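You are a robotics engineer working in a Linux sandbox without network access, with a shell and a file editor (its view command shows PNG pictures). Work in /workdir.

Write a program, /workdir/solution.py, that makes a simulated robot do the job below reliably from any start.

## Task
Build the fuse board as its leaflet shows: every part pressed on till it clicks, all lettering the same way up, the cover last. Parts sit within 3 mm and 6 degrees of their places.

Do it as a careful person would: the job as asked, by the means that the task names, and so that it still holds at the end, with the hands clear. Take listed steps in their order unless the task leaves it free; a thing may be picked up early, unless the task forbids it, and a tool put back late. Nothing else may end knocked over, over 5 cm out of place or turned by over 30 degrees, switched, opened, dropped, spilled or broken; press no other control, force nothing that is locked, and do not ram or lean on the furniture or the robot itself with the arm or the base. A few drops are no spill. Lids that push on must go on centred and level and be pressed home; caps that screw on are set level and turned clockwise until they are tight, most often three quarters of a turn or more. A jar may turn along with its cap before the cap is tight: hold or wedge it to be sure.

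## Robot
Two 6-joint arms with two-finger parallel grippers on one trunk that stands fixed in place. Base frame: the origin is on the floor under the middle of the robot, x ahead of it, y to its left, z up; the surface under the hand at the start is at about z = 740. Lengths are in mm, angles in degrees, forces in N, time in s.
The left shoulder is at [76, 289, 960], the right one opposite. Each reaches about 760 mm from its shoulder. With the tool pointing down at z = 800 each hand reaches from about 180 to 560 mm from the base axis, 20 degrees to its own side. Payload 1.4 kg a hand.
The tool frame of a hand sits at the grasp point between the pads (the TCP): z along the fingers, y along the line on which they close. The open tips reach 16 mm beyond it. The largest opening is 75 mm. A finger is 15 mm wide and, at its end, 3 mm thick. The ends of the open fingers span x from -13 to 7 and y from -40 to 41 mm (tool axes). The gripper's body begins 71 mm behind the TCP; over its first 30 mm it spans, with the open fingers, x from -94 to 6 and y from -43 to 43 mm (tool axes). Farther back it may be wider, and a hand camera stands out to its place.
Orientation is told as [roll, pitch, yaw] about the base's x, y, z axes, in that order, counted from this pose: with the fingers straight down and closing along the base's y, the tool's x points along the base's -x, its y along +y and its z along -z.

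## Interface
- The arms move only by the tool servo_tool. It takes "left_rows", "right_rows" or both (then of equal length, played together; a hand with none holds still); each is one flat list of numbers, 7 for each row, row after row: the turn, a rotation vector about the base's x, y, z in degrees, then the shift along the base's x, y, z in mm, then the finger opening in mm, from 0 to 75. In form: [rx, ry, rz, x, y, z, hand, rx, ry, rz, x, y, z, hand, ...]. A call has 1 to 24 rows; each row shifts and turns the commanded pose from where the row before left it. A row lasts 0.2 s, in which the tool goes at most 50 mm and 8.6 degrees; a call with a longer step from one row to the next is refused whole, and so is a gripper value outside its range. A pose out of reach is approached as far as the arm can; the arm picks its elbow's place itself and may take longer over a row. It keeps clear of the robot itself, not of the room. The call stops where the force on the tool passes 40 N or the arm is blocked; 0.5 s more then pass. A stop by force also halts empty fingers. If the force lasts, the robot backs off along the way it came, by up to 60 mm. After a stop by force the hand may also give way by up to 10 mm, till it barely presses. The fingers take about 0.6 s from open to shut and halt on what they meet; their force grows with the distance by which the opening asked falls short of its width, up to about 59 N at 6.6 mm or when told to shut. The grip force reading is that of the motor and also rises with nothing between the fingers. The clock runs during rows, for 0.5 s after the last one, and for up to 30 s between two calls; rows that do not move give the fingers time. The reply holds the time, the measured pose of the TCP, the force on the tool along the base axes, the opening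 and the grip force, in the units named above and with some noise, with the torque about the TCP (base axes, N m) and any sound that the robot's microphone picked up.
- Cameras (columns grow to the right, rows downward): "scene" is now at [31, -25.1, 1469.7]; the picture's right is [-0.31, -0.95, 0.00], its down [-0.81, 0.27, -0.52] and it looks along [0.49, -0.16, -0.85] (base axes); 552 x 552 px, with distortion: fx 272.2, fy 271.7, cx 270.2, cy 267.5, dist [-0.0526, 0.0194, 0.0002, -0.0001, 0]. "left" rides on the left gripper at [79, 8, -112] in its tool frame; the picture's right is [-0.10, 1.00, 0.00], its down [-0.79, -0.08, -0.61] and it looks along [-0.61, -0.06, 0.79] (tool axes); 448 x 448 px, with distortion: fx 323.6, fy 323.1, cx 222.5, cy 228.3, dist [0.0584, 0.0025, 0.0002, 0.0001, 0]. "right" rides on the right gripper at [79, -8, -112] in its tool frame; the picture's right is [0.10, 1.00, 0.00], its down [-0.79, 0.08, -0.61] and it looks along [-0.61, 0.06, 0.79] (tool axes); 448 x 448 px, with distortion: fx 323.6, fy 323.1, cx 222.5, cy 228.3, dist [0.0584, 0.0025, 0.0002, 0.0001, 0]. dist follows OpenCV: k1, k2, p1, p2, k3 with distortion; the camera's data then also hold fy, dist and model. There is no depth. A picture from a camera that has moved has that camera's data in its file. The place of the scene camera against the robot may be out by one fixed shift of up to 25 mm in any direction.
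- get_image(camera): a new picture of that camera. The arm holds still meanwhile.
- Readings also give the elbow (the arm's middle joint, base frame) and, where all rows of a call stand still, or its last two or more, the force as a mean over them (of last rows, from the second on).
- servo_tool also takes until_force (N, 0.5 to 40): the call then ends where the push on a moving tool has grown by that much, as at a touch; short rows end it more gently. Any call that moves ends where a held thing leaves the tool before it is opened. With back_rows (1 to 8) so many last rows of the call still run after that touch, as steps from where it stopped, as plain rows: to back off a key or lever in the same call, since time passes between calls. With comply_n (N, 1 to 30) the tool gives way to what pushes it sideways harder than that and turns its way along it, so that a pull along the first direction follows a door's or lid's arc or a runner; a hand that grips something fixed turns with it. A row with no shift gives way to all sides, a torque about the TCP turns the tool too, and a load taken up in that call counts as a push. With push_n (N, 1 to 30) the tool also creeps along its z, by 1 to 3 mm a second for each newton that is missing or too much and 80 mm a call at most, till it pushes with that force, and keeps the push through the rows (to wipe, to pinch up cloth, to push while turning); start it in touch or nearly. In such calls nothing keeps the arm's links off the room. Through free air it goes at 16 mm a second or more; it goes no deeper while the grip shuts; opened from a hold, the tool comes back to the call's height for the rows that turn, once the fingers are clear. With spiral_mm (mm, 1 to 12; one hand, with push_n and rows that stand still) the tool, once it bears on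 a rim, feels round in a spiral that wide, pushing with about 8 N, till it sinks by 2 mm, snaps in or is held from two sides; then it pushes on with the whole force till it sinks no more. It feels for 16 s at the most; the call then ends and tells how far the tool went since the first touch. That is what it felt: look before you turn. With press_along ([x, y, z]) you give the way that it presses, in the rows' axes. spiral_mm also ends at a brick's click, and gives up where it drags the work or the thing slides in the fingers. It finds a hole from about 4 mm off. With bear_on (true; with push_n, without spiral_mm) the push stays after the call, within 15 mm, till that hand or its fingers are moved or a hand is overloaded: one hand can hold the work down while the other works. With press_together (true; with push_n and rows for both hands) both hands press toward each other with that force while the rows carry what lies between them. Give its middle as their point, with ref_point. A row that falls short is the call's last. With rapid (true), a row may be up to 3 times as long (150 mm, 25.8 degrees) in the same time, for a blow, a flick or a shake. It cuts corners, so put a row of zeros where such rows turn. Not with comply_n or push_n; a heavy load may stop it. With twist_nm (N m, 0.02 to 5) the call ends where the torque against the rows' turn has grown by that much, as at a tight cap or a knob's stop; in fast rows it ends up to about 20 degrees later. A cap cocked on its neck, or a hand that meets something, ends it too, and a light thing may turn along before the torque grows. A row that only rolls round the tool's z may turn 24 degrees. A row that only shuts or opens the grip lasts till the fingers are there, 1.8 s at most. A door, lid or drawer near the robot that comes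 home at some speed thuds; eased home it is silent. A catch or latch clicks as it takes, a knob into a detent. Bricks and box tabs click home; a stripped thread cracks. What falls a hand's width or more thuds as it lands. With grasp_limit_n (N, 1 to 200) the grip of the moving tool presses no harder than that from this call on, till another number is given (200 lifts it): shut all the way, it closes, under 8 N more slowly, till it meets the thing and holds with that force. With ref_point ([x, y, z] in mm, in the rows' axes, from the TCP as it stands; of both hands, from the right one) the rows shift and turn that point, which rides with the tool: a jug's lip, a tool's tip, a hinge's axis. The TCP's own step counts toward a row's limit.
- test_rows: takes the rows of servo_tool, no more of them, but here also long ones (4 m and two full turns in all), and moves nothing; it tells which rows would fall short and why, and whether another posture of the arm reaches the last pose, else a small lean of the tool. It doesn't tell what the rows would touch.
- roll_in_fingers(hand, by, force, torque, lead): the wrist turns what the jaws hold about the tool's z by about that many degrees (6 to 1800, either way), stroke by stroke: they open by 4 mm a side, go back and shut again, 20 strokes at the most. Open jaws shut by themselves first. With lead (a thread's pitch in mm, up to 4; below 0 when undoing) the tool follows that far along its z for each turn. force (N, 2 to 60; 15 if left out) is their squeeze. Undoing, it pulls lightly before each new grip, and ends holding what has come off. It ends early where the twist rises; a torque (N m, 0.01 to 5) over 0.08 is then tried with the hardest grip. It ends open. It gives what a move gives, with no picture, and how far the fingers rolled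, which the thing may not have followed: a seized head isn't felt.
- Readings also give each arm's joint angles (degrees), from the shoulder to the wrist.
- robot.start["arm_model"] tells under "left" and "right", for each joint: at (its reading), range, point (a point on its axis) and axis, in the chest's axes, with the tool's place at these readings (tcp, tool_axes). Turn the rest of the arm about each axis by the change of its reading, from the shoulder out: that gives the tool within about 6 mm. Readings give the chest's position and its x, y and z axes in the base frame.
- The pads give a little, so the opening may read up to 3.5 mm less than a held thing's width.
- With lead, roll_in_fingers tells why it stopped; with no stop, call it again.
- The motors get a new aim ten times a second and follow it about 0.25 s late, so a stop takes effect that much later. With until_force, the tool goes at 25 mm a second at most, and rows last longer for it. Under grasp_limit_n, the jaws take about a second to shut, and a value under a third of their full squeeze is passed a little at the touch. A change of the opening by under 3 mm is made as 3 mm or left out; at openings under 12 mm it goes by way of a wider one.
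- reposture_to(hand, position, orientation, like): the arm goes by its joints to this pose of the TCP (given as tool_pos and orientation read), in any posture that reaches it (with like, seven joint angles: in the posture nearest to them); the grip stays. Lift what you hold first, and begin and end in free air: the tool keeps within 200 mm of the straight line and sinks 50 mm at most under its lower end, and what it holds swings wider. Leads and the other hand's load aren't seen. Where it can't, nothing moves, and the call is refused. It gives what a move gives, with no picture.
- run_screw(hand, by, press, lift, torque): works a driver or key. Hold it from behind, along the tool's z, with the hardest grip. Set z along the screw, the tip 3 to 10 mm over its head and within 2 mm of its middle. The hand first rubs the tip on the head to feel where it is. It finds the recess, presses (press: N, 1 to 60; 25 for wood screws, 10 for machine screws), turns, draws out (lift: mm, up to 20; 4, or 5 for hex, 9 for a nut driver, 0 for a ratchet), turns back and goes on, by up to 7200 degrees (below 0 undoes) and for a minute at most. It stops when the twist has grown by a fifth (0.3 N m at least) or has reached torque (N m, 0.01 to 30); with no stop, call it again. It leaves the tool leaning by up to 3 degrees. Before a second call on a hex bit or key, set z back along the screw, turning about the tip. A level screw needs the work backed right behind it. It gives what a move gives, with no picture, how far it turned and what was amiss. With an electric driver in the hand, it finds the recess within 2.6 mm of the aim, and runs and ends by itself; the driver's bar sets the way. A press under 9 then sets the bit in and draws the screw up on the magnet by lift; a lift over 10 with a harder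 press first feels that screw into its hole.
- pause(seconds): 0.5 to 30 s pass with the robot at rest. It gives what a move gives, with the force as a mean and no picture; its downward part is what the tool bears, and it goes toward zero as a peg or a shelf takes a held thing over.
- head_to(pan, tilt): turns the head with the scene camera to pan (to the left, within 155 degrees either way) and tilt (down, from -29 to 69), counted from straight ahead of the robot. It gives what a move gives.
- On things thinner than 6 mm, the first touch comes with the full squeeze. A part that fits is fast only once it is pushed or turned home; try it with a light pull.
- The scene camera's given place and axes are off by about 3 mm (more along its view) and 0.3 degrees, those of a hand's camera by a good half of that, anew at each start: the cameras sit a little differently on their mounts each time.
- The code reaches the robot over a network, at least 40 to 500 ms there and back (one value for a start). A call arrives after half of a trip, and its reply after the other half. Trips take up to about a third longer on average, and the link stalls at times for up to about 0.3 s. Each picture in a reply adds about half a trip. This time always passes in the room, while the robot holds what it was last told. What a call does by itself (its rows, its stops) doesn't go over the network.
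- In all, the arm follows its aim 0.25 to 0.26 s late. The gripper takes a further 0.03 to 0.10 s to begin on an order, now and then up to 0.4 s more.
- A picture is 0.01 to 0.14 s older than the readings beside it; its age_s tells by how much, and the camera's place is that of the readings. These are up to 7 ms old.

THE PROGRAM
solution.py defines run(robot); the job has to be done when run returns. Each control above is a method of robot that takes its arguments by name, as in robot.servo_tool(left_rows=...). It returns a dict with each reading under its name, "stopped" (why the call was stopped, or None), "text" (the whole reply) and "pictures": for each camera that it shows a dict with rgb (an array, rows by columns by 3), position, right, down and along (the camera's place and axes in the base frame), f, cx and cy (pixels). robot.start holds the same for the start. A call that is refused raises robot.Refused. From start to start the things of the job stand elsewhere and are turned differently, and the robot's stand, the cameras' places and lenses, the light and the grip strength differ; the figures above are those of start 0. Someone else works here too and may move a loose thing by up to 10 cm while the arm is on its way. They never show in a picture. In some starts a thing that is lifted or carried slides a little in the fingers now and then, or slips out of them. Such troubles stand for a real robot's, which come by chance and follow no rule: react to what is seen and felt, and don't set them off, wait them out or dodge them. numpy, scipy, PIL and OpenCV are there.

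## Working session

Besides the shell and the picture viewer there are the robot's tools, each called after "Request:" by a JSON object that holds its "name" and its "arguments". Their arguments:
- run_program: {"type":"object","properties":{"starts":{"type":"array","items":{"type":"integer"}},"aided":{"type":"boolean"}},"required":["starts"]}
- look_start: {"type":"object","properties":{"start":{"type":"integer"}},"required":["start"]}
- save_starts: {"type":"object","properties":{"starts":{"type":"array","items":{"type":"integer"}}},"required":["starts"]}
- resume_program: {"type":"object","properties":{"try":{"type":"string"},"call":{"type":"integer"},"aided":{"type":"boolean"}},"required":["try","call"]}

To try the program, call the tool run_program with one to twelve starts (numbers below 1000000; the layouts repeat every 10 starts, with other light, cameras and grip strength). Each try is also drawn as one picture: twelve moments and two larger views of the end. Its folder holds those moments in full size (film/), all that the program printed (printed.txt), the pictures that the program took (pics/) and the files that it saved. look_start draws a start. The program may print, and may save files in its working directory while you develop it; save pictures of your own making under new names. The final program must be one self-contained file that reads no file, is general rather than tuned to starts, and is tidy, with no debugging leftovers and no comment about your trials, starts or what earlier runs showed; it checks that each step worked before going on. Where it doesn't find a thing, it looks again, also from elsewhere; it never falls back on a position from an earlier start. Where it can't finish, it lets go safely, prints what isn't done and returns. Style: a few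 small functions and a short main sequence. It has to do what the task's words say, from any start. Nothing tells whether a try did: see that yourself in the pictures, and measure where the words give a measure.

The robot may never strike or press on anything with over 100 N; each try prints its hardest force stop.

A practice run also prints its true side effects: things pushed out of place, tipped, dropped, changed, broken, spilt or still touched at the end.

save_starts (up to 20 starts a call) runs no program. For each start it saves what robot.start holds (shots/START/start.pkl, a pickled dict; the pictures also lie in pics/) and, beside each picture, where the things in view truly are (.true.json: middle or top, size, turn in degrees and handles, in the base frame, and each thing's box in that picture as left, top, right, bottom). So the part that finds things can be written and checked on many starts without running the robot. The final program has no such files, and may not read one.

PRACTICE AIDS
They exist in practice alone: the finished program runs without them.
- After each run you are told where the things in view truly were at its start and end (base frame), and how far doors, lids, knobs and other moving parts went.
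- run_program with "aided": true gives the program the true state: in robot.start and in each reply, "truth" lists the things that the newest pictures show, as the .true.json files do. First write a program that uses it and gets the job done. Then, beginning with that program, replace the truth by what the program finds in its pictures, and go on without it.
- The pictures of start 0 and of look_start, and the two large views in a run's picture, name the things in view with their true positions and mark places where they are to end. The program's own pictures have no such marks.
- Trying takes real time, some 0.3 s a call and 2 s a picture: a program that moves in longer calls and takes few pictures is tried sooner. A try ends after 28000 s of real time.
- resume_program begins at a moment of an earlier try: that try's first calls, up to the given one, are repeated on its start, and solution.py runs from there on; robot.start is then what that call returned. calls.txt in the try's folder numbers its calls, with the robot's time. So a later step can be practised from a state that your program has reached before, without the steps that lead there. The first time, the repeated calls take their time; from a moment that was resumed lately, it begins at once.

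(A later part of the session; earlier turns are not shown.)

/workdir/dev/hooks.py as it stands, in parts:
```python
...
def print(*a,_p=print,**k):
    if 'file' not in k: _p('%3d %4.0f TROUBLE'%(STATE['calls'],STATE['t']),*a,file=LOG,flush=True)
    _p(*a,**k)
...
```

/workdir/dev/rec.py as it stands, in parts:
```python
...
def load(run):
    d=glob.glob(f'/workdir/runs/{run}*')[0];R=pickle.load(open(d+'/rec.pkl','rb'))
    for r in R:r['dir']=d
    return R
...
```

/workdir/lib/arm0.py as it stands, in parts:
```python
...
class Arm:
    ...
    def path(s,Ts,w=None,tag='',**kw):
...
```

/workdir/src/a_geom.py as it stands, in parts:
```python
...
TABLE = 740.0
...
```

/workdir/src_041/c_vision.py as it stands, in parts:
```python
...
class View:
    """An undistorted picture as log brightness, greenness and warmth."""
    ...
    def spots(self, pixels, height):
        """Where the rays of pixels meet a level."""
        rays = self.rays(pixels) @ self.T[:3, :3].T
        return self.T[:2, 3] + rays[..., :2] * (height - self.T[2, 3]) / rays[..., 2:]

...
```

Request:
{"name": "run_program", "arguments": {"starts": [80,81,82,83,84,85,86,87,88,89,90,91], "aided": true}}

```text
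start 80: the program ran to its end; ended at 1493 s after 737 calls; force stops 0; side effects: none; picture: runs/045_start80/film.png
truly, at the start (base frame, mm): fuse board back middle [454.0, -106.0, 752.0], turned 174.0 degrees; blue neutral bar middle [355.0, -254.0, 746.0], turned 179.0 degrees; green earth bar middle [474.0, -263.0, 746.0], turned -151.0 degrees; main isolator middle [581.0, -471.0, 758.0], turned -115.0 degrees; fault current breaker middle [586.0, -358.0, 758.0], turned 96.0 degrees; yellow lever breaker middle [358.0, 87.0, 778.0], turned -67.0 degrees; blue lever breaker middle [517.0, 88.0, 778.0], turned -87.0 degrees; black lever breaker middle [508.0, 35.0, 778.0], turned -103.0 degrees; black lever breaker middle [382.0, 20.0, 778.0], turned -101.0 degrees; green lever breaker middle [594.0, 204.0, 778.0], turned -80.0 degrees; green lever breaker middle [441.0, 187.0, 778.0], turned -61.0 degrees; fuse board cover middle [370.0, -433.0, 771.0], turned -88.0 degrees; screw foot middle [405.0, 330.0, 766.0], turned -90.0 degrees; screw foot middle [485.0, 330.0, 766.0], turned -90.0 degrees; thick pine block middle [445.0, 370.0, 753.0], turned -90.0 degrees; screw foot middle [405.0, 410.0, 766.0], turned -90.0 degrees
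truly, at the end (base frame, mm): fuse board back middle [440.0, -121.0, 752.0], turned 111.0 degrees; green earth bar middle [368.0, -100.0, 757.0], turned 112.0 degrees; main isolator middle [466.0, -188.0, 783.0], turned 112.0 degrees; fault current breaker middle [453.0, -154.0, 783.0], turned 112.0 degrees; yellow lever breaker middle [443.0, -129.0, 783.0], turned 111.0 degrees; blue lever breaker middle [437.0, -112.0, 783.0], turned 111.0 degrees; black lever breaker middle [424.0, -79.0, 783.0], turned 110.0 degrees; black lever breaker middle [430.0, -95.0, 783.0], turned 110.0 degrees; green lever breaker middle [411.0, -45.0, 783.0], turned 111.0 degrees; green lever breaker middle [418.0, -62.0, 783.0], turned 111.0 degrees; fuse board cover middle [440.0, -121.0, 784.0], turned -69.0 degrees; screw foot middle [405.0, 410.0, 766.0], turned -90.0 degrees; screw foot middle [405.0, 330.0, 766.0], turned -90.0 degrees; thick pine block middle [445.0, 370.0, 753.0], turned -90.0 degrees; screw foot middle [485.0, 410.0, 766.0], turned -90.0 degrees; screw foot middle [485.0, 330.0, 766.0], turned -90.0 degrees
the green breaker does not click
The fuse board is built.
calls 737 t 1492.7 cpu 161

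start 81: the program ran to its end; ended at 1332 s after 646 calls; force stops 0; side effects: none; picture: runs/045_start81/film.png
truly, at the start (base frame, mm): fuse board back middle [473.0, -194.0, 752.0], turned -92.0 degrees; blue neutral bar middle [498.0, -413.0, 746.0], turned 82.0 degrees; green earth bar middle [554.0, 128.0, 746.0], turned 30.0 degrees; fault current breaker middle [590.0, -383.0, 758.0], turned 140.0 degrees; yellow lever breaker middle [361.0, 28.0, 778.0], turned -103.0 degrees; blue lever breaker middle [501.0, 53.0, 778.0], turned -99.0 degrees; black lever breaker middle [606.0, -44.0, 778.0], turned -73.0 degrees; black lever breaker middle [466.0, -6.0, 778.0], turned -79.0 degrees; green lever breaker middle [691.0, 60.0, 778.0], turned -64.0 degrees; green lever breaker middle [340.0, 114.0, 778.0], turned -104.0 degrees; fuse board cover middle [364.0, -456.0, 771.0], turned -75.0 degrees; screw foot middle [405.0, 360.0, 766.0], turned -90.0 degrees; screw foot middle [405.0, 280.0, 766.0], turned -90.0 degrees; thick pine block middle [445.0, 320.0, 753.0], turned -90.0 degrees; screw foot middle [485.0, 360.0, 766.0], turned -90.0 degrees; screw foot middle [485.0, 280.0, 766.0], turned -90.0 degrees
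truly, at the end (base frame, mm): fuse board back middle [472.0, -190.0, 752.0], turned -95.0 degrees; main isolator middle [478.0, -118.0, 783.0], turned -94.0 degrees; fault current breaker middle [475.0, -154.0, 783.0], turned -95.0 degrees; yellow lever breaker middle [472.0, -181.0, 783.0], turned -95.0 degrees; blue lever breaker middle [471.0, -199.0, 783.0], turned -95.0 degrees; black lever breaker middle [467.0, -235.0, 783.0], turned -96.0 degrees; black lever breaker middle [469.0, -217.0, 783.0], turned -96.0 degrees; green lever breaker middle [464.0, -271.0, 783.0], turned -96.0 degrees; green lever breaker middle [466.0, -253.0, 783.0], turned -96.0 degrees; fuse board cover middle [472.0, -190.0, 784.0], turned 85.0 degrees; screw foot middle [405.0, 360.0, 766.0], turned -90.0 degrees; screw foot middle [405.0, 280.0, 766.0], turned -90.0 degrees; thick pine block middle [445.0, 320.0, 753.0], turned -90.0 degrees; screw foot middle [485.0, 360.0, 766.0], turned -90.0 degrees; cabinet floor panel middle [464.0, 600.0, 749.0], turned -90.0 degrees; screw foot middle [485.0, 280.0, 766.0], turned -90.0 degrees
the right arm stopped in row 9 (right hand): the held thing left the tool; the commanded pose is now the measured one
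The fuse board is built.
calls 646 t 1332.3 cpu 152

start 82: the program ran to its end; ended at 1424 s after 721 calls; force stops 0; side effects: none; picture: runs/045_start82/film.png
truly, at the start (base frame, mm): fuse board back middle [516.0, -132.0, 752.0], turned -90.0 degrees; blue neutral bar middle [307.0, -69.0, 746.0], turned -166.0 degrees; green earth bar middle [360.0, -177.0, 746.0], turned 74.0 degrees; main isolator middle [659.0, -378.0, 758.0], turned 103.0 degrees; fault current breaker middle [538.0, -324.0, 758.0], turned 38.0 degrees; yellow lever breaker middle [468.0, 123.0, 778.0], turned -94.0 degrees; blue lever breaker middle [592.0, 87.0, 778.0], turned -73.0 degrees; black lever breaker middle [529.0, 15.0, 778.0], turned -76.0 degrees; black lever breaker middle [408.0, 19.0, 778.0], turned -107.0 degrees; green lever breaker middle [363.0, 118.0, 778.0], turned -124.0 degrees; fuse board cover middle [379.0, -423.0, 771.0], turned -95.0 degrees; screw foot middle [405.0, 330.0, 766.0], turned -90.0 degrees; screw foot middle [485.0, 330.0, 766.0], turned -90.0 degrees; thick pine block middle [445.0, 370.0, 753.0], turned -90.0 degrees; screw foot middle [405.0, 410.0, 766.0], turned -90.0 degrees; screw foot middle [485.0, 410.0, 766.0], turned -90.0 degrees
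truly, at the end (base frame, mm): fuse board back middle [496.0, -151.0, 752.0], turned -77.0 degrees; main isolator middle [479.0, -81.0, 783.0], turned -76.0 degrees; fault current breaker middle [488.0, -116.0, 783.0], turned -76.0 degrees; yellow lever breaker middle [494.0, -143.0, 783.0], turned -77.0 degrees; blue lever breaker middle [498.0, -160.0, 783.0], turned -77.0 degrees; black lever breaker middle [507.0, -195.0, 783.0], turned -77.0 degrees; black lever breaker middle [502.0, -178.0, 783.0], turned -77.0 degrees; green lever breaker middle [515.0, -230.0, 783.0], turned -77.0 degrees; green lever breaker middle [511.0, -213.0, 783.0], turned -77.0 degrees; fuse board cover middle [496.0, -151.0, 784.0], turned 103.0 degrees; screw foot middle [405.0, 410.0, 766.0], turned -90.0 degrees; screw foot middle [405.0, 330.0, 766.0], turned -90.0 degrees; thick pine block middle [445.0, 370.0, 753.0], turned -90.0 degrees; screw foot middle [485.0, 410.0, 766.0], turned -90.0 degrees; screw foot middle [485.0, 330.0, 766.0], turned -90.0 degrees; cabinet floor panel middle [464.0, 650.0, 749.0], turned -90.0 degrees
the fault current breaker is not as expected
The fuse board is built.
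calls 721 t 1423.5 cpu 157

start 83: the program ran to its end; ended at 1352 s after 650 calls; force stops 0; side effects: none; picture: runs/045_start83/film.png
truly, at the start (base frame, mm): fuse board back middle [448.0, -156.0, 752.0], turned 164.0 degrees; blue neutral bar middle [272.0, -144.0, 746.0], turned -123.0 degrees; green earth bar middle [257.0, 26.0, 746.0], turned 20.0 degrees; main isolator middle [502.0, -526.0, 758.0], turned -12.0 degrees; fault current breaker middle [523.0, -359.0, 758.0], turned -161.0 degrees; yellow lever breaker middle [369.0, 36.0, 778.0], turned -100.0 degrees; blue lever breaker middle [595.0, 52.0, 778.0], turned -102.0 degrees; black lever breaker middle [545.0, -7.0, 778.0], turned -82.0 degrees; black lever breaker middle [430.0, -12.0, 778.0], turned -95.0 degrees; green lever breaker middle [489.0, 151.0, 778.0], turned -52.0 degrees; green lever breaker middle [389.0, 108.0, 778.0], turned -66.0 degrees; fuse board cover middle [346.0, -449.0, 771.0], turned -83.0 degrees; screw foot middle [355.0, 360.0, 766.0], turned -90.0 degrees; screw foot middle [355.0, 280.0, 766.0], turned -90.0 degrees; screw foot middle [435.0, 360.0, 766.0], turned -90.0 degrees; thick pine block middle [395.0, 320.0, 753.0], turned -90.0 degrees
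truly, at the end (base frame, mm): fuse board back middle [437.0, -172.0, 752.0], turned 103.0 degrees; green earth bar middle [368.0, -142.0, 757.0], turned 104.0 degrees; main isolator middle [454.0, -242.0, 783.0], turned 105.0 degrees; fault current breaker middle [445.0, -207.0, 783.0], turned 104.0 degrees; yellow lever breaker middle [439.0, -180.0, 783.0], turned 103.0 degrees; blue lever breaker middle [435.0, -163.0, 783.0], turned 103.0 degrees; black lever breaker middle [426.0, -128.0, 783.0], turned 103.0 degrees; black lever breaker middle [431.0, -145.0, 783.0], turned 103.0 degrees; green lever breaker middle [418.0, -93.0, 783.0], turned 103.0 degrees; green lever breaker middle [422.0, -110.0, 783.0], turned 103.0 degrees; fuse board cover middle [437.0, -172.0, 784.0], turned 104.0 degrees; screw foot middle [355.0, 360.0, 766.0], turned -90.0 degrees; screw foot middle [355.0, 280.0, 766.0], turned -90.0 degrees; screw foot middle [435.0, 360.0, 766.0], turned -90.0 degrees; thick pine block middle [395.0, 320.0, 753.0], turned -90.0 degrees; screw foot middle [435.0, 280.0, 766.0], turned -90.0 degrees
The fuse board is built.
calls 650 t 1351.4 cpu 127

start 84: the program ran to its end; ended at 1380 s after 725 calls; force stops 0; side effects: none; picture: runs/045_start84/film.png
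truly, at the start (base frame, mm): fuse board back middle [369.0, -137.0, 752.0], turned -93.0 degrees; blue neutral bar middle [230.0, 25.0, 746.0], turned -180.0 degrees; green earth bar middle [481.0, -299.0, 746.0], turned -58.0 degrees; main isolator middle [476.0, -404.0, 758.0], turned -93.0 degrees; fault current breaker middle [518.0, -143.0, 758.0], turned 12.0 degrees; yellow lever breaker middle [274.0, 121.0, 778.0], turned -91.0 degrees; blue lever breaker middle [494.0, 99.0, 778.0], turned -89.0 degrees; black lever breaker middle [480.0, 58.0, 778.0], turned -79.0 degrees; black lever breaker middle [352.0, 43.0, 778.0], turned -53.0 degrees; green lever breaker middle [345.0, 186.0, 778.0], turned -91.0 degrees; fuse board cover middle [301.0, -424.0, 771.0], turned -82.0 degrees; screw foot middle [305.0, 330.0, 766.0], turned -90.0 degrees; screw foot middle [385.0, 330.0, 766.0], turned -90.0 degrees; fuse board leaflet middle [682.0, -112.0, 873.0], turned -94.0 degrees; thick pine block middle [345.0, 370.0, 753.0], turned -90.0 degrees; leg socket middle [480.0, 317.0, 759.0], turned -93.0 degrees
truly, at the end (base frame, mm): fuse board back middle [363.0, -143.0, 752.0], turned -72.0 degrees; blue neutral bar middle [406.0, -82.0, 757.0], turned -72.0 degrees; main isolator middle [341.0, -75.0, 783.0], turned -71.0 degrees; fault current breaker middle [352.0, -109.0, 783.0], turned -71.0 degrees; yellow lever breaker middle [360.0, -135.0, 783.0], turned -72.0 degrees; blue lever breaker middle [366.0, -152.0, 783.0], turned -73.0 degrees; black lever breaker middle [377.0, -186.0, 783.0], turned -73.0 degrees; black lever breaker middle [371.0, -169.0, 783.0], turned -73.0 degrees; green lever breaker middle [388.0, -220.0, 783.0], turned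 -73.0 degrees; green lever breaker middle [382.0, -203.0, 783.0], turned -73.0 degrees; fuse board cover middle [363.0, -143.0, 784.0], turned -72.0 degrees; screw foot middle [305.0, 410.0, 766.0], turned -90.0 degrees; screw foot middle [305.0, 330.0, 766.0], turned -90.0 degrees; screw foot middle [385.0, 410.0, 766.0], turned -90.0 degrees; thick pine block middle [345.0, 370.0, 753.0], turned -90.0 degrees; screw foot middle [385.0, 330.0, 766.0], turned -90.0 degrees
the green earth bar is held too low
The fuse board is built.
calls 725 t 1380.0 cpu 159

start 85: the program ran to its end; ended at 1488 s after 749 calls; force stops 0; side effects: none; picture: runs/045_start85/film.png
truly, at the start (base frame, mm): fuse board back middle [470.0, -163.0, 752.0], turned 77.0 degrees; blue neutral bar middle [281.0, 12.0, 746.0], turned -88.0 degrees; green earth bar middle [255.0, -134.0, 746.0], turned -126.0 degrees; fault current breaker middle [265.0, -255.0, 758.0], turned -116.0 degrees; yellow lever breaker middle [341.0, 105.0, 778.0], turned -105.0 degrees; blue lever breaker middle [499.0, 92.0, 778.0], turned -92.0 degrees; black lever breaker middle [538.0, 9.0, 778.0], turned -63.0 degrees; black lever breaker middle [407.0, 18.0, 778.0], turned -90.0 degrees; green lever breaker middle [547.0, 200.0, 778.0], turned -121.0 degrees; green lever breaker middle [364.0, 205.0, 778.0], turned -72.0 degrees; fuse board cover middle [325.0, -422.0, 771.0], turned -90.0 degrees; screw foot middle [355.0, 410.0, 766.0], turned -90.0 degrees; screw foot middle [355.0, 330.0, 766.0], turned -90.0 degrees; screw foot middle [435.0, 410.0, 766.0], turned -90.0 degrees; thick pine block middle [395.0, 370.0, 753.0], turned -90.0 degrees; screw foot middle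 [435.0, 330.0, 766.0], turned -90.0 degrees
truly, at the end (base frame, mm): fuse board back middle [426.0, -146.0, 752.0], turned 107.0 degrees; green earth bar middle [355.0, -121.0, 757.0], turned 108.0 degrees; main isolator middle [448.0, -215.0, 783.0], turned 109.0 degrees; fault current breaker middle [437.0, -180.0, 783.0], turned 108.0 degrees; yellow lever breaker middle [429.0, -155.0, 783.0], turned 107.0 degrees; blue lever breaker middle [423.0, -138.0, 783.0], turned 107.0 degrees; black lever breaker middle [413.0, -103.0, 783.0], turned 107.0 degrees; black lever breaker middle [418.0, -120.0, 783.0], turned 107.0 degrees; green lever breaker middle [402.0, -69.0, 783.0], turned 107.0 degrees; green lever breaker middle [407.0, -86.0, 783.0], turned 107.0 degrees; fuse board cover middle [426.0, -146.0, 784.0], turned 108.0 degrees; screw foot middle [355.0, 410.0, 766.0], turned -90.0 degrees; screw foot middle [355.0, 330.0, 766.0], turned -90.0 degrees; thick pine block middle [395.0, 370.0, 753.0], turned -90.0 degrees; screw foot middle [435.0, 410.0, 766.0], turned -90.0 degrees; screw foot middle [435.0, 330.0, 766.0], turned -90.0 degrees
the right arm stopped in row 7 (right hand): the held thing left the tool; the commanded pose is now the measured one
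the left arm stopped in row 6 (left hand): the held thing left the tool; the commanded pose is now the measured one
The fuse board is built.
calls 749 t 1488.1 cpu 161

start 86: the program ran to its end; ended at 1298 s after 651 calls; force stops 0; side effects: none; picture: runs/045_start86/film.png
truly, at the start (base frame, mm): fuse board back middle [512.0, -153.0, 752.0], turned -94.0 degrees; blue neutral bar middle [313.0, -216.0, 746.0], turned -146.0 degrees; green earth bar middle [348.0, -103.0, 746.0], turned -32.0 degrees; main isolator middle [597.0, -469.0, 758.0], turned -47.0 degrees; fault current breaker middle [609.0, -326.0, 758.0], turned -178.0 degrees; yellow lever breaker middle [355.0, 86.0, 778.0], turned -70.0 degrees; blue lever breaker middle [539.0, 102.0, 778.0], turned -70.0 degrees; black lever breaker middle [572.0, 36.0, 778.0], turned -81.0 degrees; black lever breaker middle [411.0, 9.0, 778.0], turned -91.0 degrees; green lever breaker middle [654.0, 179.0, 778.0], turned -89.0 degrees; green lever breaker middle [557.0, 176.0, 778.0], turned -53.0 degrees; fuse board cover middle [391.0, -425.0, 771.0], turned -81.0 degrees; screw foot middle [405.0, 410.0, 766.0], turned -90.0 degrees; screw foot middle [405.0, 330.0, 766.0], turned -90.0 degrees; thick pine block middle [445.0, 370.0, 753.0], turned -90.0 degrees; screw foot middle [485.0, 410.0, 766.0], turned -90.0 degrees
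truly, at the end (base frame, mm): fuse board back middle [468.0, -137.0, 752.0], turned -74.0 degrees; main isolator middle [449.0, -68.0, 783.0], turned -74.0 degrees; fault current breaker middle [458.0, -102.0, 783.0], turned -74.0 degrees; yellow lever breaker middle [466.0, -128.0, 783.0], turned -75.0 degrees; blue lever breaker middle [470.0, -146.0, 783.0], turned -75.0 degrees; black lever breaker middle [480.0, -180.0, 783.0], turned -76.0 degrees; black lever breaker middle [475.0, -163.0, 783.0], turned -76.0 degrees; green lever breaker middle [490.0, -215.0, 783.0], turned -75.0 degrees; green lever breaker middle [485.0, -198.0, 783.0], turned -75.0 degrees; fuse board cover middle [468.0, -137.0, 784.0], turned 105.0 degrees; screw foot middle [405.0, 410.0, 766.0], turned -90.0 degrees; screw foot middle [405.0, 330.0, 766.0], turned -90.0 degrees; thick pine block middle [445.0, 370.0, 753.0], turned -90.0 degrees; screw foot middle [485.0, 410.0, 766.0], turned -90.0 degrees; screw foot middle [485.0, 330.0, 766.0], turned -90.0 degrees; cabinet floor panel middle [464.0, 650.0, 749.0], turned -90.0 degrees
The fuse board is built.
calls 651 t 1298.2 cpu 132

start 87: the program ran to its end; ended at 1296 s after 672 calls; force stops 0; side effects: none; picture: runs/045_start87/film.png
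truly, at the start (base frame, mm): fuse board back middle [494.0, -150.0, 752.0], turned 1.0 degrees; blue neutral bar middle [333.0, -211.0, 746.0], turned -89.0 degrees; green earth bar middle [321.0, -3.0, 746.0], turned -167.0 degrees; main isolator middle [585.0, -462.0, 758.0], turned 102.0 degrees; yellow lever breaker middle [456.0, -19.0, 778.0], turned -83.0 degrees; blue lever breaker middle [558.0, 104.0, 778.0], turned -113.0 degrees; black lever breaker middle [591.0, -12.0, 778.0], turned -107.0 degrees; black lever breaker middle [418.0, 74.0, 778.0], turned -66.0 degrees; green lever breaker middle [719.0, 132.0, 778.0], turned -63.0 degrees; green lever breaker middle [517.0, 46.0, 778.0], turned -101.0 degrees; fuse board cover middle [370.0, -415.0, 771.0], turned 82.0 degrees; screw foot middle [405.0, 410.0, 766.0], turned -90.0 degrees; screw foot middle [405.0, 330.0, 766.0], turned -90.0 degrees; thick pine block middle [445.0, 370.0, 753.0], turned -90.0 degrees; screw foot middle [485.0, 410.0, 766.0], turned -90.0 degrees; screw foot middle [485.0, 330.0, 766.0], turned -90.0 degrees
truly, at the end (base frame, mm): fuse board back middle [485.0, -161.0, 752.0], turned -81.0 degrees; main isolator middle [473.0, -90.0, 783.0], turned -80.0 degrees; fault current breaker middle [479.0, -126.0, 783.0], turned -80.0 degrees; yellow lever breaker middle [484.0, -152.0, 783.0], turned -81.0 degrees; blue lever breaker middle [486.0, -170.0, 783.0], turned -81.0 degrees; black lever breaker middle [492.0, -206.0, 783.0], turned -82.0 degrees; black lever breaker middle [489.0, -188.0, 783.0], turned -81.0 degrees; green lever breaker middle [498.0, -241.0, 783.0], turned -82.0 degrees; green lever breaker middle [495.0, -223.0, 783.0], turned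 -82.0 degrees; fuse board cover middle [485.0, -161.0, 784.0], turned -81.0 degrees; screw foot middle [405.0, 410.0, 766.0], turned -90.0 degrees; screw foot middle [405.0, 330.0, 766.0], turned -90.0 degrees; thick pine block middle [445.0, 370.0, 753.0], turned -90.0 degrees; screw foot middle [485.0, 410.0, 766.0], turned -90.0 degrees; screw foot middle [485.0, 330.0, 766.0], turned -90.0 degrees; cabinet floor panel middle [464.0, 650.0, 749.0], turned -90.0 degrees
the green earth bar is not where it should be
The fuse board is built.
calls 672 t 1295.5 cpu 133

start 88: the program ran to its end; ended at 1384 s after 659 calls; force stops 0; side effects: none; picture: runs/045_start88/film.png
truly, at the start (base frame, mm): fuse board back middle [409.0, -131.0, 752.0], turned -85.0 degrees; blue neutral bar middle [544.0, -35.0, 746.0], turned -70.0 degrees; green earth bar middle [272.0, -206.0, 746.0], turned -108.0 degrees; main isolator middle [539.0, -502.0, 758.0], turned -68.0 degrees; fault current breaker middle [501.0, -314.0, 758.0], turned 124.0 degrees; yellow lever breaker middle [269.0, 92.0, 778.0], turned -104.0 degrees; blue lever breaker middle [425.0, 80.0, 778.0], turned -73.0 degrees; black lever breaker middle [527.0, 45.0, 778.0], turned -80.0 degrees; black lever breaker middle [419.0, 22.0, 778.0], turned -93.0 degrees; green lever breaker middle [472.0, 156.0, 778.0], turned -63.0 degrees; green lever breaker middle [375.0, 162.0, 778.0], turned -98.0 degrees; fuse board cover middle [329.0, -420.0, 771.0], turned -101.0 degrees; screw foot middle [355.0, 410.0, 766.0], turned -90.0 degrees; screw foot middle [435.0, 410.0, 766.0], turned -90.0 degrees; thick pine block middle [395.0, 370.0, 753.0], turned -90.0 degrees;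 screw foot middle [355.0, 330.0, 766.0], turned -90.0 degrees
truly, at the end (base frame, mm): fuse board back middle [435.0, -157.0, 752.0], turned -75.0 degrees; blue neutral bar middle [482.0, -98.0, 757.0], turned -76.0 degrees; main isolator middle [417.0, -88.0, 783.0], turned -74.0 degrees; fault current breaker middle [426.0, -122.0, 783.0], turned -74.0 degrees; yellow lever breaker middle [433.0, -149.0, 783.0], turned -75.0 degrees; blue lever breaker middle [438.0, -166.0, 783.0], turned -76.0 degrees; black lever breaker middle [447.0, -201.0, 783.0], turned -76.0 degrees; black lever breaker middle [442.0, -183.0, 783.0], turned -76.0 degrees; green lever breaker middle [456.0, -236.0, 783.0], turned -76.0 degrees; green lever breaker middle [451.0, -218.0, 783.0], turned -76.0 degrees; fuse board cover middle [435.0, -157.0, 784.0], turned 105.0 degrees; screw foot middle [355.0, 410.0, 766.0], turned -90.0 degrees; screw foot middle [355.0, 330.0, 766.0], turned -90.0 degrees; thick pine block middle [395.0, 370.0, 753.0], turned -90.0 degrees; screw foot middle [435.0, 410.0, 766.0], turned -90.0 degrees; screw foot middle [435.0, 330.0, 766.0], turned -90.0 degrees
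The fuse board is built.
calls 659 t 1383.9 cpu 140

start 89: the program ran to its end; ended at 11 s after 6 calls; force stops 0; side effects: none; picture: runs/045_start89/film.png
truly, at the start (base frame, mm): fuse board back middle [482.0, -199.0, 752.0], turned -179.0 degrees; blue neutral bar middle [341.0, -33.0, 746.0], turned 104.0 degrees; green earth bar middle [331.0, -210.0, 746.0], turned 96.0 degrees; main isolator middle [641.0, -478.0, 758.0], turned 171.0 degrees; fault current breaker middle [540.0, -437.0, 758.0], turned 8.0 degrees; yellow lever breaker middle [404.0, 81.0, 778.0], turned -77.0 degrees; blue lever breaker middle [586.0, 86.0, 778.0], turned -104.0 degrees; black lever breaker middle [504.0, 40.0, 778.0], turned -92.0 degrees; black lever breaker middle [476.0, -42.0, 778.0], turned -122.0 degrees; green lever breaker middle [486.0, 214.0, 778.0], turned -69.0 degrees; green lever breaker middle [441.0, 156.0, 778.0], turned -100.0 degrees; fuse board cover middle [388.0, -430.0, 771.0], turned -84.0 degrees; screw foot middle [405.0, 410.0, 766.0], turned -90.0 degrees; screw foot middle [405.0, 330.0, 766.0], turned -90.0 degrees; thick pine block middle [445.0, 370.0, 753.0], turned -90.0 degrees; screw foot middle [485.0, 410.0, 766.0], turned -90.0 degrees
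truly, at the end (base frame, mm): fuse board back middle [482.0, -199.0, 752.0], turned -179.0 degrees; blue neutral bar middle [341.0, -33.0, 746.0], turned 104.0 degrees; green earth bar middle [331.0, -210.0, 746.0], turned 96.0 degrees; main isolator middle [641.0, -478.0, 758.0], turned 171.0 degrees; fault current breaker middle [540.0, -437.0, 758.0], turned 8.0 degrees; yellow lever breaker middle [404.0, 81.0, 778.0], turned -77.0 degrees; blue lever breaker middle [586.0, 86.0, 778.0], turned -104.0 degrees; black lever breaker middle [504.0, 40.0, 778.0], turned -92.0 degrees; black lever breaker middle [476.0, -42.0, 778.0], turned -122.0 degrees; green lever breaker middle [486.0, 214.0, 778.0], turned -69.0 degrees; green lever breaker middle [441.0, 156.0, 778.0], turned -100.0 degrees; fuse board cover middle [388.0, -430.0, 771.0], turned -84.0 degrees; screw foot middle [405.0, 410.0, 766.0], turned -90.0 degrees; screw foot middle [405.0, 330.0, 766.0], turned -90.0 degrees; thick pine block middle [445.0, 370.0, 753.0], turned -90.0 degrees; screw foot middle [485.0, 410.0, 766.0], turned -90.0 degrees
.<2 lines>...
                       out=out,
                       weights=wgt)
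    slices_having_nans = np.isnan(arr[-1, ...])
                                  ~~~^^^^^^^^^
IndexError: index -1 is out of bounds for axis 0 with size 0

calls 6 t 10.6 cpu 2

start 90: the program ran to its end; ended at 1838 s after 768 calls; force stops 0; side effects: none; picture: runs/045_start90/film.png
truly, at the start (base frame, mm): fuse board back middle [454.0, -106.0, 752.0], turned 174.0 degrees; blue neutral bar middle [355.0, -254.0, 746.0], turned 179.0 degrees; green earth bar middle [474.0, -263.0, 746.0], turned -151.0 degrees; main isolator middle [581.0, -471.0, 758.0], turned -115.0 degrees; fault current breaker middle [586.0, -358.0, 758.0], turned 96.0 degrees; yellow lever breaker middle [358.0, 87.0, 778.0], turned -67.0 degrees; blue lever breaker middle [517.0, 88.0, 778.0], turned -87.0 degrees; black lever breaker middle [508.0, 35.0, 778.0], turned -103.0 degrees; black lever breaker middle [382.0, 20.0, 778.0], turned -101.0 degrees; green lever breaker middle [594.0, 204.0, 778.0], turned -80.0 degrees; green lever breaker middle [441.0, 187.0, 778.0], turned -61.0 degrees; fuse board cover middle [370.0, -433.0, 771.0], turned -88.0 degrees; screw foot middle [405.0, 410.0, 766.0], turned -90.0 degrees; screw foot middle [405.0, 330.0, 766.0], turned -90.0 degrees; thick pine block middle [445.0, 370.0, 753.0], turned -90.0 degrees; screw foot middle [485.0, 410.0, 766.0], turned -90.0 degrees
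truly, at the end (base frame, mm): fuse board back middle [441.0, -119.0, 752.0], turned 111.0 degrees; main isolator middle [467.0, -186.0, 783.0], turned 113.0 degrees; fault current breaker middle [454.0, -153.0, 783.0], turned 112.0 degrees; yellow lever breaker middle [444.0, -128.0, 783.0], turned 112.0 degrees; blue lever breaker middle [437.0, -111.0, 783.0], turned 111.0 degrees; black lever breaker middle [424.0, -77.0, 783.0], turned 111.0 degrees; black lever breaker middle [431.0, -94.0, 783.0], turned 111.0 degrees; green lever breaker middle [411.0, -44.0, 783.0], turned 111.0 degrees; green lever breaker middle [418.0, -61.0, 783.0], turned 111.0 degrees; fuse board cover middle [441.0, -119.0, 784.0], turned 111.0 degrees; screw foot middle [405.0, 410.0, 766.0], turned -90.0 degrees; screw foot middle [405.0, 330.0, 766.0], turned -90.0 degrees; thick pine block middle [445.0, 370.0, 753.0], turned -90.0 degrees; screw foot middle [485.0, 410.0, 766.0], turned -90.0 degrees; screw foot middle [485.0, 330.0, 766.0], turned -90.0 degrees; cabinet floor panel middle [464.0, 650.0, 749.0], turned -90.0 degrees
the fault current breaker is not as expected
the right arm stopped in row 24 (right hand): the held thing left the tool; the commanded pose is now the measured one
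the right arm stopped in row 5 (right hand): the held thing left the tool; the commanded pose is now the measured one
The fuse board is built.
calls 768 t 1837.3 cpu 184

start 91: the program ran to its end; ended at 1562 s after 755 calls; force stops 0; side effects: none; picture: runs/045_start91/film.png
truly, at the start (base frame, mm): fuse board back middle [473.0, -194.0, 752.0], turned -92.0 degrees; blue neutral bar middle [498.0, -413.0, 746.0], turned 82.0 degrees; green earth bar middle [554.0, 128.0, 746.0], turned 30.0 degrees; main isolator middle [630.0, -574.0, 758.0], turned 95.0 degrees; fault current breaker middle [590.0, -383.0, 758.0], turned 140.0 degrees; yellow lever breaker middle [361.0, 28.0, 778.0], turned -103.0 degrees; blue lever breaker middle [501.0, 53.0, 778.0], turned -99.0 degrees; black lever breaker middle [606.0, -44.0, 778.0], turned -73.0 degrees; black lever breaker middle [466.0, -6.0, 778.0], turned -79.0 degrees; green lever breaker middle [691.0, 60.0, 778.0], turned -64.0 degrees; green lever breaker middle [340.0, 114.0, 778.0], turned -104.0 degrees; fuse board cover middle [364.0, -456.0, 771.0], turned -75.0 degrees; screw foot middle [405.0, 360.0, 766.0], turned -90.0 degrees; screw foot middle [405.0, 280.0, 766.0], turned -90.0 degrees; thick pine block middle [445.0, 320.0, 753.0], turned -90.0 degrees; screw foot middle [485.0, 360.0, 766.0], turned -90.0 degrees
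truly, at the end (base frame, mm): fuse board back middle [474.0, -193.0, 752.0], turned -95.0 degrees; main isolator middle [481.0, -121.0, 783.0], turned -94.0 degrees; fault current breaker middle [477.0, -157.0, 783.0], turned -95.0 degrees; yellow lever breaker middle [475.0, -184.0, 783.0], turned -95.0 degrees; blue lever breaker middle [474.0, -202.0, 783.0], turned -95.0 degrees; black lever breaker middle [472.0, -220.0, 783.0], turned -95.0 degrees; black lever breaker middle [470.0, -238.0, 783.0], turned -95.0 degrees; green lever breaker middle [467.0, -274.0, 783.0], turned -96.0 degrees; green lever breaker middle [469.0, -256.0, 783.0], turned -95.0 degrees; fuse board cover middle [474.0, -193.0, 784.0], turned 85.0 degrees; screw foot middle [405.0, 360.0, 766.0], turned -90.0 degrees; screw foot middle [405.0, 280.0, 766.0], turned -90.0 degrees; screw foot middle [485.0, 360.0, 766.0], turned -90.0 degrees; thick pine block middle [445.0, 320.0, 753.0], turned -90.0 degrees; cabinet floor panel middle [464.0, 600.0, 749.0], turned -90.0 degrees; screw foot middle [485.0, 280.0, 766.0], turned -90.0 degrees
the right arm stopped in row 6 (right hand): the held thing left the tool; the commanded pose is now the measured one
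the right arm stopped in row 1 (right hand): the held thing left the tool; the commanded pose is now the measured one
the grip on the black breaker failed
the left arm stopped in row 5 (left hand): the held thing left the tool; the commanded pose is now the measured one
The fuse board is built.
calls 755 t 1561.5 cpu 175
```

```bash
cd /workdir; ls runs/045_start89 runs/045_start89/pics; cat runs/045_start89/log.txt | head -30; python3 - <<'E'
import cv2,glob,numpy as np
ims=[cv2.imread(sorted(glob.glob(f'/workdir/runs/045_start{s}/pics/*scene.png'))[k]) for s,k in ((89,0),(89,1),(88,1))]
cv2.imwrite('/workdir/m.png',np.hstack(ims))
E
```

```text
runs/045_start89:
calls.txt
film
film.png
fol.pkl
log.txt
pics
printed.txt
rec.pkl
snaps
solution.py

runs/045_start89/pics:
000_left.json
000_left.png
000_right.json
000_right.png
000_scene.json
000_scene.png
007_scene.json
007_scene.png
  3    6       follow 17 1 r - err [-2.1 -3.2 -0.6] [-0.24 -0.24  0.35 -0.46  0.96 -0.04] F [0.4, 1.3, -3.3]
  4    9       follow 8 1 l - err [-0.   0.6 -0.3] [-0.16 -0.37  0.36 -0.49 -0.07 -0.06] F [0.4, -0.6, -3.8]
  6   11   track lost [] shift [0. 0. 0.] back [482.0, -199.0] y-179 t0
  6   11 Traceback (most recent call last):
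  File "solution.py", line 1751, in run
    try: _run(Spy(robot))
         ~~~~^^^^^^^^^^^^
  File "solution.py", line 1593, in run
    attempt(work, bench)
    ~~~~~~~^^^^^^^^^^^^^
  File "solution.py", line 1583, in attempt
    action(bench)
    ~~~~~~^^^^^^^
  File "solution.py", line 1668, in g
    r=f(*a,**k)
  File "solution.py", line 1551, in work
    bench.survey()
    ~~~~~~~~~~~~^^
  File "solution.py", line 1282, in survey
    self.search(paint)
    ~~~~~~~~~~~^^^^^^^
  File "solution.py", line 1259, in search
    self.chart(paint)
    ~~~~~~~~~~^^^^^^^
  File "solution.py", line 1206, in chart
    top = paint.top()
  File "solution.py", line 627, in top
    near &= spots[:, 0] > np.percentile(spots[near, 0], 2) - 10
                          ~~~~~~~~~~~~~^^^^^^^^^^^^^^^^^^^
```

View /workdir/m.png

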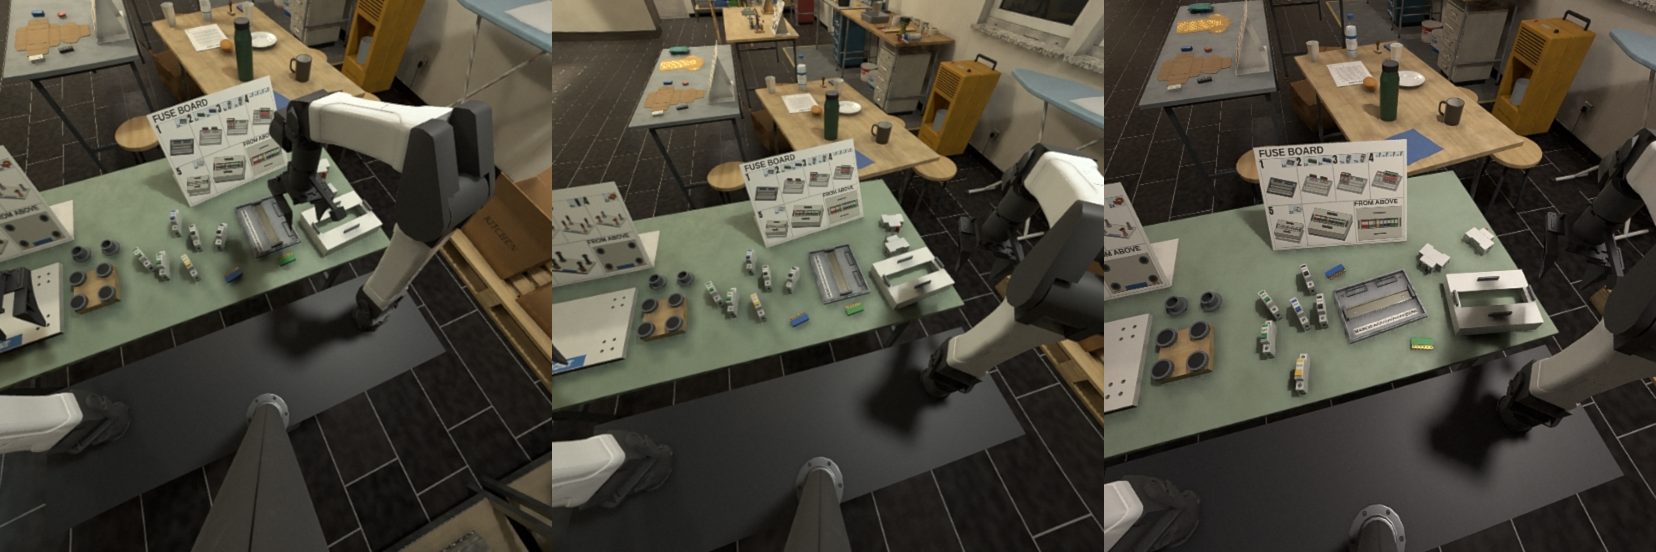

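Request:
{"name": "save_starts", "arguments": {"starts": [100,101,102,103,104,105,106,107,108,109,110,111,112,113,114,115,116,117,118,119]}}

```text
shots/100: start.pkl, pics/000_scene.true.json, pics/000_right.true.json, pics/000_left.true.json
shots/101: start.pkl, pics/000_scene.true.json, pics/000_right.true.json, pics/000_left.true.json
shots/102: start.pkl, pics/000_scene.true.json, pics/000_right.true.json, pics/000_left.true.json
shots/103: start.pkl, pics/000_scene.true.json, pics/000_right.true.json, pics/000_left.true.json
shots/104: start.pkl, pics/000_scene.true.json, pics/000_right.true.json, pics/000_left.true.json
shots/105: start.pkl, pics/000_scene.true.json, pics/000_right.true.json, pics/000_left.true.json
shots/106: start.pkl, pics/000_scene.true.json, pics/000_right.true.json, pics/000_left.true.json
shots/107: start.pkl, pics/000_scene.true.json, pics/000_right.true.json, pics/000_left.true.json
shots/108: start.pkl, pics/000_scene.true.json, pics/000_right.true.json, pics/000_left.true.json
shots/109: start.pkl, pics/000_scene.true.json, pics/000_right.true.json, pics/000_left.true.json
shots/110: start.pkl, pics/000_scene.true.json, pics/000_right.true.json, pics/000_left.true.json
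shots/111: start.pkl, pics/000_scene.true.json, pics/000_right.true.json, pics/000_left.true.json
shots/112: start.pkl, pics/000_scene.true.json, pics/000_right.true.json, pics/000_left.true.json
shots/113: start.pkl, pics/000_scene.true.json, pics/000_right.true.json, pics/000_left.true.json
shots/114: start.pkl, pics/000_scene.true.json, pics/000_right.true.json, pics/000_left.true.json
shots/115: start.pkl, pics/000_scene.true.json, pics/000_right.true.json, pics/000_left.true.json
shots/116: start.pkl, pics/000_scene.true.json, pics/000_right.true.json, pics/000_left.true.json
shots/117: start.pkl, pics/000_scene.true.json, pics/000_right.true.json, pics/000_left.true.json
shots/118: start.pkl, pics/000_scene.true.json, pics/000_right.true.json, pics/000_left.true.json
shots/119: start.pkl, pics/000_scene.true.json, pics/000_right.true.json, pics/000_left.true.json
```

```bash
cd /workdir; ls shots | wc -l; ls shots/100 shots/100/pics; cat runs/045_start89/pics/007_scene.json; echo; cat runs/045_start88/pics/007_scene.json; echo; cat dev/rec.py; df -h /workdir | tail -1
```

```text
40
shots/100:
pics
start.pkl

shots/100/pics:
000_left.json
000_left.png
000_left.true.json
000_right.json
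000_right.png
000_right.true.json
000_scene.json
000_scene.png
000_scene.true.json
{"position": [37.6, -22.3, 1475.2], "right": [-0.2582, -0.9661, 0.0], "down": [-0.7908, 0.2114, -0.5744], "along": [0.5549, -0.1483, -0.8186], "f": 245.2, "cx": 270.2, "cy": 267.5, "fy": 244.7, "dist": [-0.0526, 0.0194, 0.0002, -0.0001, 0], "model": "radial", "age_s": 0.112}
{"position": [37.5, -22.6, 1475.1], "right": [-0.2611, -0.9653, 0.0], "down": [-0.7905, 0.2138, -0.5739], "along": [0.554, -0.1498, -0.8189], "f": 295.0, "cx": 270.2, "cy": 267.5, "fy": 294.4, "dist": [-0.0526, 0.0194, 0.0002, -0.0001, 0], "model": "radial", "age_s": 0.102}
from show import *
from d_find import *
from PIL import Image
def load(run):
    d=glob.glob(f'/workdir/runs/{run}*')[0];R=pickle.load(open(d+'/rec.pkl','rb'))
    for r in R:r['dir']=d
    return R
def board_shape(n):
    boxes=BACK.shape.boxes
    for kind,seat in STEPS:
        if len(boxes)>=n:break
        boxes=boxes+shifted(kind.shape.boxes,seat)
    return Shape(boxes,3)
_S={}
def shape_of(name):
    if name not in _S: _S[name]=board_shape(int(name[5:])) if name.startswith('board') else [k for k in (BACK,COVER,LEAFLET,*SMALL) if k.name==name][0].shape
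    return _S[name]
def view(r):
    calls=[int(l.split()[0]) for l in open(r['dir']+'/calls.txt') if 'get_image' in l]
    files=sorted([f[:-5] for f in glob.glob(r['dir']+'/pics/*.json') if '/000_' not in f and 'true' not in f],key=lambda f:int(f.split('/')[-1].split('_')[0]))
    f=files[calls.index(r['pic'][0]-('/021' in r['dir']))-len(calls)];p=json.load(open(f+'.json'));p['rgb']=np.array(Image.open(f+'.png').convert('RGB'))
    fix=r.get('fix',np.eye(4));v=View(p);v.T=fix@v.T
    if r['tool'] is not None: v.hide_hand(r['tool'],r['width'])
    return v
def at(R,n): return [r for r in R if r['pic'][0]==n]
def shown(r,k=3,crop=480,T=None,plain=False):
    v=view(r);items=[(shape_of(r['shape']),r['T'] if T is None else T)]+[(shape_of(s),U,(0,255,255)) for s,U in r['others']]
    if plain:
        c=v.project(items[0][1],items[0][0].mid);return draw(v,[],k,crop,at=c,text='%d'%r['pic'][0])
    return draw(v,items,k,crop,'%d %s %.2f'%(r['pic'][0],r['shape'],r['score']),mask=True,at=v.project(items[0][1],items[0][0].mid))
def raw(run,call):
    d=glob.glob(f'/workdir/runs/{run}*')[0];return view(dict(dir=d,pic=(call,),tool=None,width=75))
if __name__=='__main__':
    R=load(sys.argv[1]);k=float(sys.argv[2]);ims=[]
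    for a in sys.argv[3:]:
        r=at(R,abs(int(a)))[-1];ims.append(shown(r,k,plain=a[0]=='-'))
    sheet(ims,3)
/dev/vda        252G  7.0G   75G   9% /
```

```bash
cd /workdir; cat > dev/cast.py <<'E'
import sys;sys.path[:0]=['/workdir/src','/workdir/dev']
from d_find import *
import glob,json
from PIL import Image
def pic(f):
    p=json.load(open(f[:-4]+'.json'));p['rgb']=np.array(Image.open(f).convert('RGB'));return p
def starts():
    S={}
    for d in sorted(glob.glob('/workdir/runs/*_start*'))+glob.glob('/workdir/shots/*'):
        if glob.glob(d+'/pics/000_scene.png'): S.setdefault(int(d.split('start')[-1].split('/')[-1]),d)
    return dict(sorted(S.items()))
def tint(v):
    t=cv2.GaussianBlur(v.tints,(0,0),1.5);px=np.stack(np.meshgrid(*map(np.arange,v.size)),-1);s=v.spots(px,TABLE)
    m=v.free&(s[...,0]>330)&(s[...,0]<700)&(s[...,1]>-500)&(s[...,1]<250)&(t[...,0]>3.9)
    P=t[m];h,e=np.histogram(P[:,1],np.arange(-.1,.3,.005));h=cv2.GaussianBlur(np.float32(h),(0,0),2).ravel()
    tops=[k for k in range(1,len(h)-1) if h[k]>=h[k-1] and h[k]>h[k+1] and h[k]>h.max()*.3];g=e[tops[-1]]
    Q=P[abs(P[:,1]-g)<.02];return np.r_[np.percentile(Q[:,0],75),np.median(Q[:,1:],0),len(Q)]
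if __name__=='__main__':
    A={c:[] for c in ('scene','left','right')}
    for s,d in starts().items():
        for c in A:
            p=pic(d+f'/pics/000_{c}.png');A[c].append(np.r_[s,tint(View(p)),p['f']])
    np.set_printoptions(precision=3,suppress=True,linewidth=150)
    for c,a in A.items():
        a=np.array(a);print(c,len(a));print(np.percentile(a[:,1:],(0,2,10,50,90,98,100),axis=0));print(a[np.argsort(a[:,2])[[0,1,2,-3,-2,-1]]])
E
python3 dev/cast.py
```

```text
Traceback (most recent call last):
  File "/workdir/dev/cast.py", line 22, in <module>
    p=pic(d+f'/pics/000_{c}.png');A[c].append(np.r_[s,tint(View(p)),p['f']])
  File "/workdir/dev/cast.py", line 6, in pic
    p=json.load(open(f[:-4]+'.json'));p['rgb']=np.array(Image.open(f).convert('RGB'));return p
                ~~~~^^^^^^^^^^^^^^^^
FileNotFoundError: [Errno 2] No such file or directory: '/workdir/runs/002_start1/pics/000_scene.json'
```

```bash
cd /workdir; sed -i "s#glob.glob(d+'/pics/000_scene.png')#glob.glob(d+'/pics/000_scene.json') and len(glob.glob(d+'/pics/000_*.png'))==3#" dev/cast.py; python3 dev/cast.py
```

```text
scene 97
[[    4.67      0.056    -0.028  5280.      220.9  ]
 [    4.754     0.072    -0.011  5375.56    222.544]
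 [    4.792     0.085     0.018  7068.6     227.46 ]
 [    4.912     0.102     0.06  10355.      256.7  ]
 [    5.033     0.12      0.093 14912.8     297.16 ]
 [    5.111     0.126     0.125 16347.16    304.66 ]
 [    5.133     0.139     0.137 18877.      308.3  ]]
[[  119.        4.968     0.056    -0.01  10425.      249.8  ]
 [   82.        4.855     0.066     0.137  9953.      287.   ]
 [   84.        4.825     0.072     0.084  5377.      238.1  ]
 [  111.        4.907     0.126     0.054 12029.      252.9  ]
 [   58.        4.898     0.126     0.075  7656.      223.8  ]
 [   89.        4.906     0.139     0.061 10238.      245.2  ]]
left 97
[[    4.597     0.065     0.005  1427.      323.6  ]
 [    4.732     0.076     0.009  3834.64    323.6  ]
 [    4.796     0.088     0.027  6232.6     323.6  ]
 [    4.904     0.105     0.059  9765.      323.6  ]
 [    5.031     0.121     0.101 41752.6     323.6  ]
 [    5.124     0.127     0.118 45785.04    323.6  ]
 [    5.3       0.142     0.133 48093.      323.6  ]]
[[   37.        4.813     0.065     0.085 40913.      323.6  ]
 [   83.        5.137     0.074     0.079  9499.      323.6  ]
 [   73.        4.834     0.076     0.039  8919.      323.6  ]
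 [   32.        4.897     0.126     0.039  1726.      323.6  ]
 [   11.        4.788     0.132     0.025 11375.      323.6  ]
 [  116.        4.903     0.142     0.088 46234.      323.6  ]]
right 97
[[    4.547     0.07     -0.048  7676.      323.6  ]
 [    4.648     0.077    -0.005 26267.4     323.6  ]
 [    4.78      0.088     0.015 28230.      323.6  ]
 [    4.904     0.102     0.054 33631.      323.6  ]
 [    5.03      0.117     0.093 41398.      323.6  ]
 [    5.11      0.135     0.112 49514.28    323.6  ]
 [    5.23      0.142     0.137 51376.      323.6  ]]
[[   84.        4.842     0.07      0.025 26764.      323.6  ]
 [   37.        4.931     0.075     0.063 28515.      323.6  ]
 [    8.        4.978     0.078     0.054 30699.      323.6  ]
 [  116.        4.767     0.134     0.069 30998.      323.6  ]
 [    7.        4.852     0.142     0.022 32541.      323.6  ]
 [   32.        5.017     0.142     0.098 51376.      323.6  ]]
```

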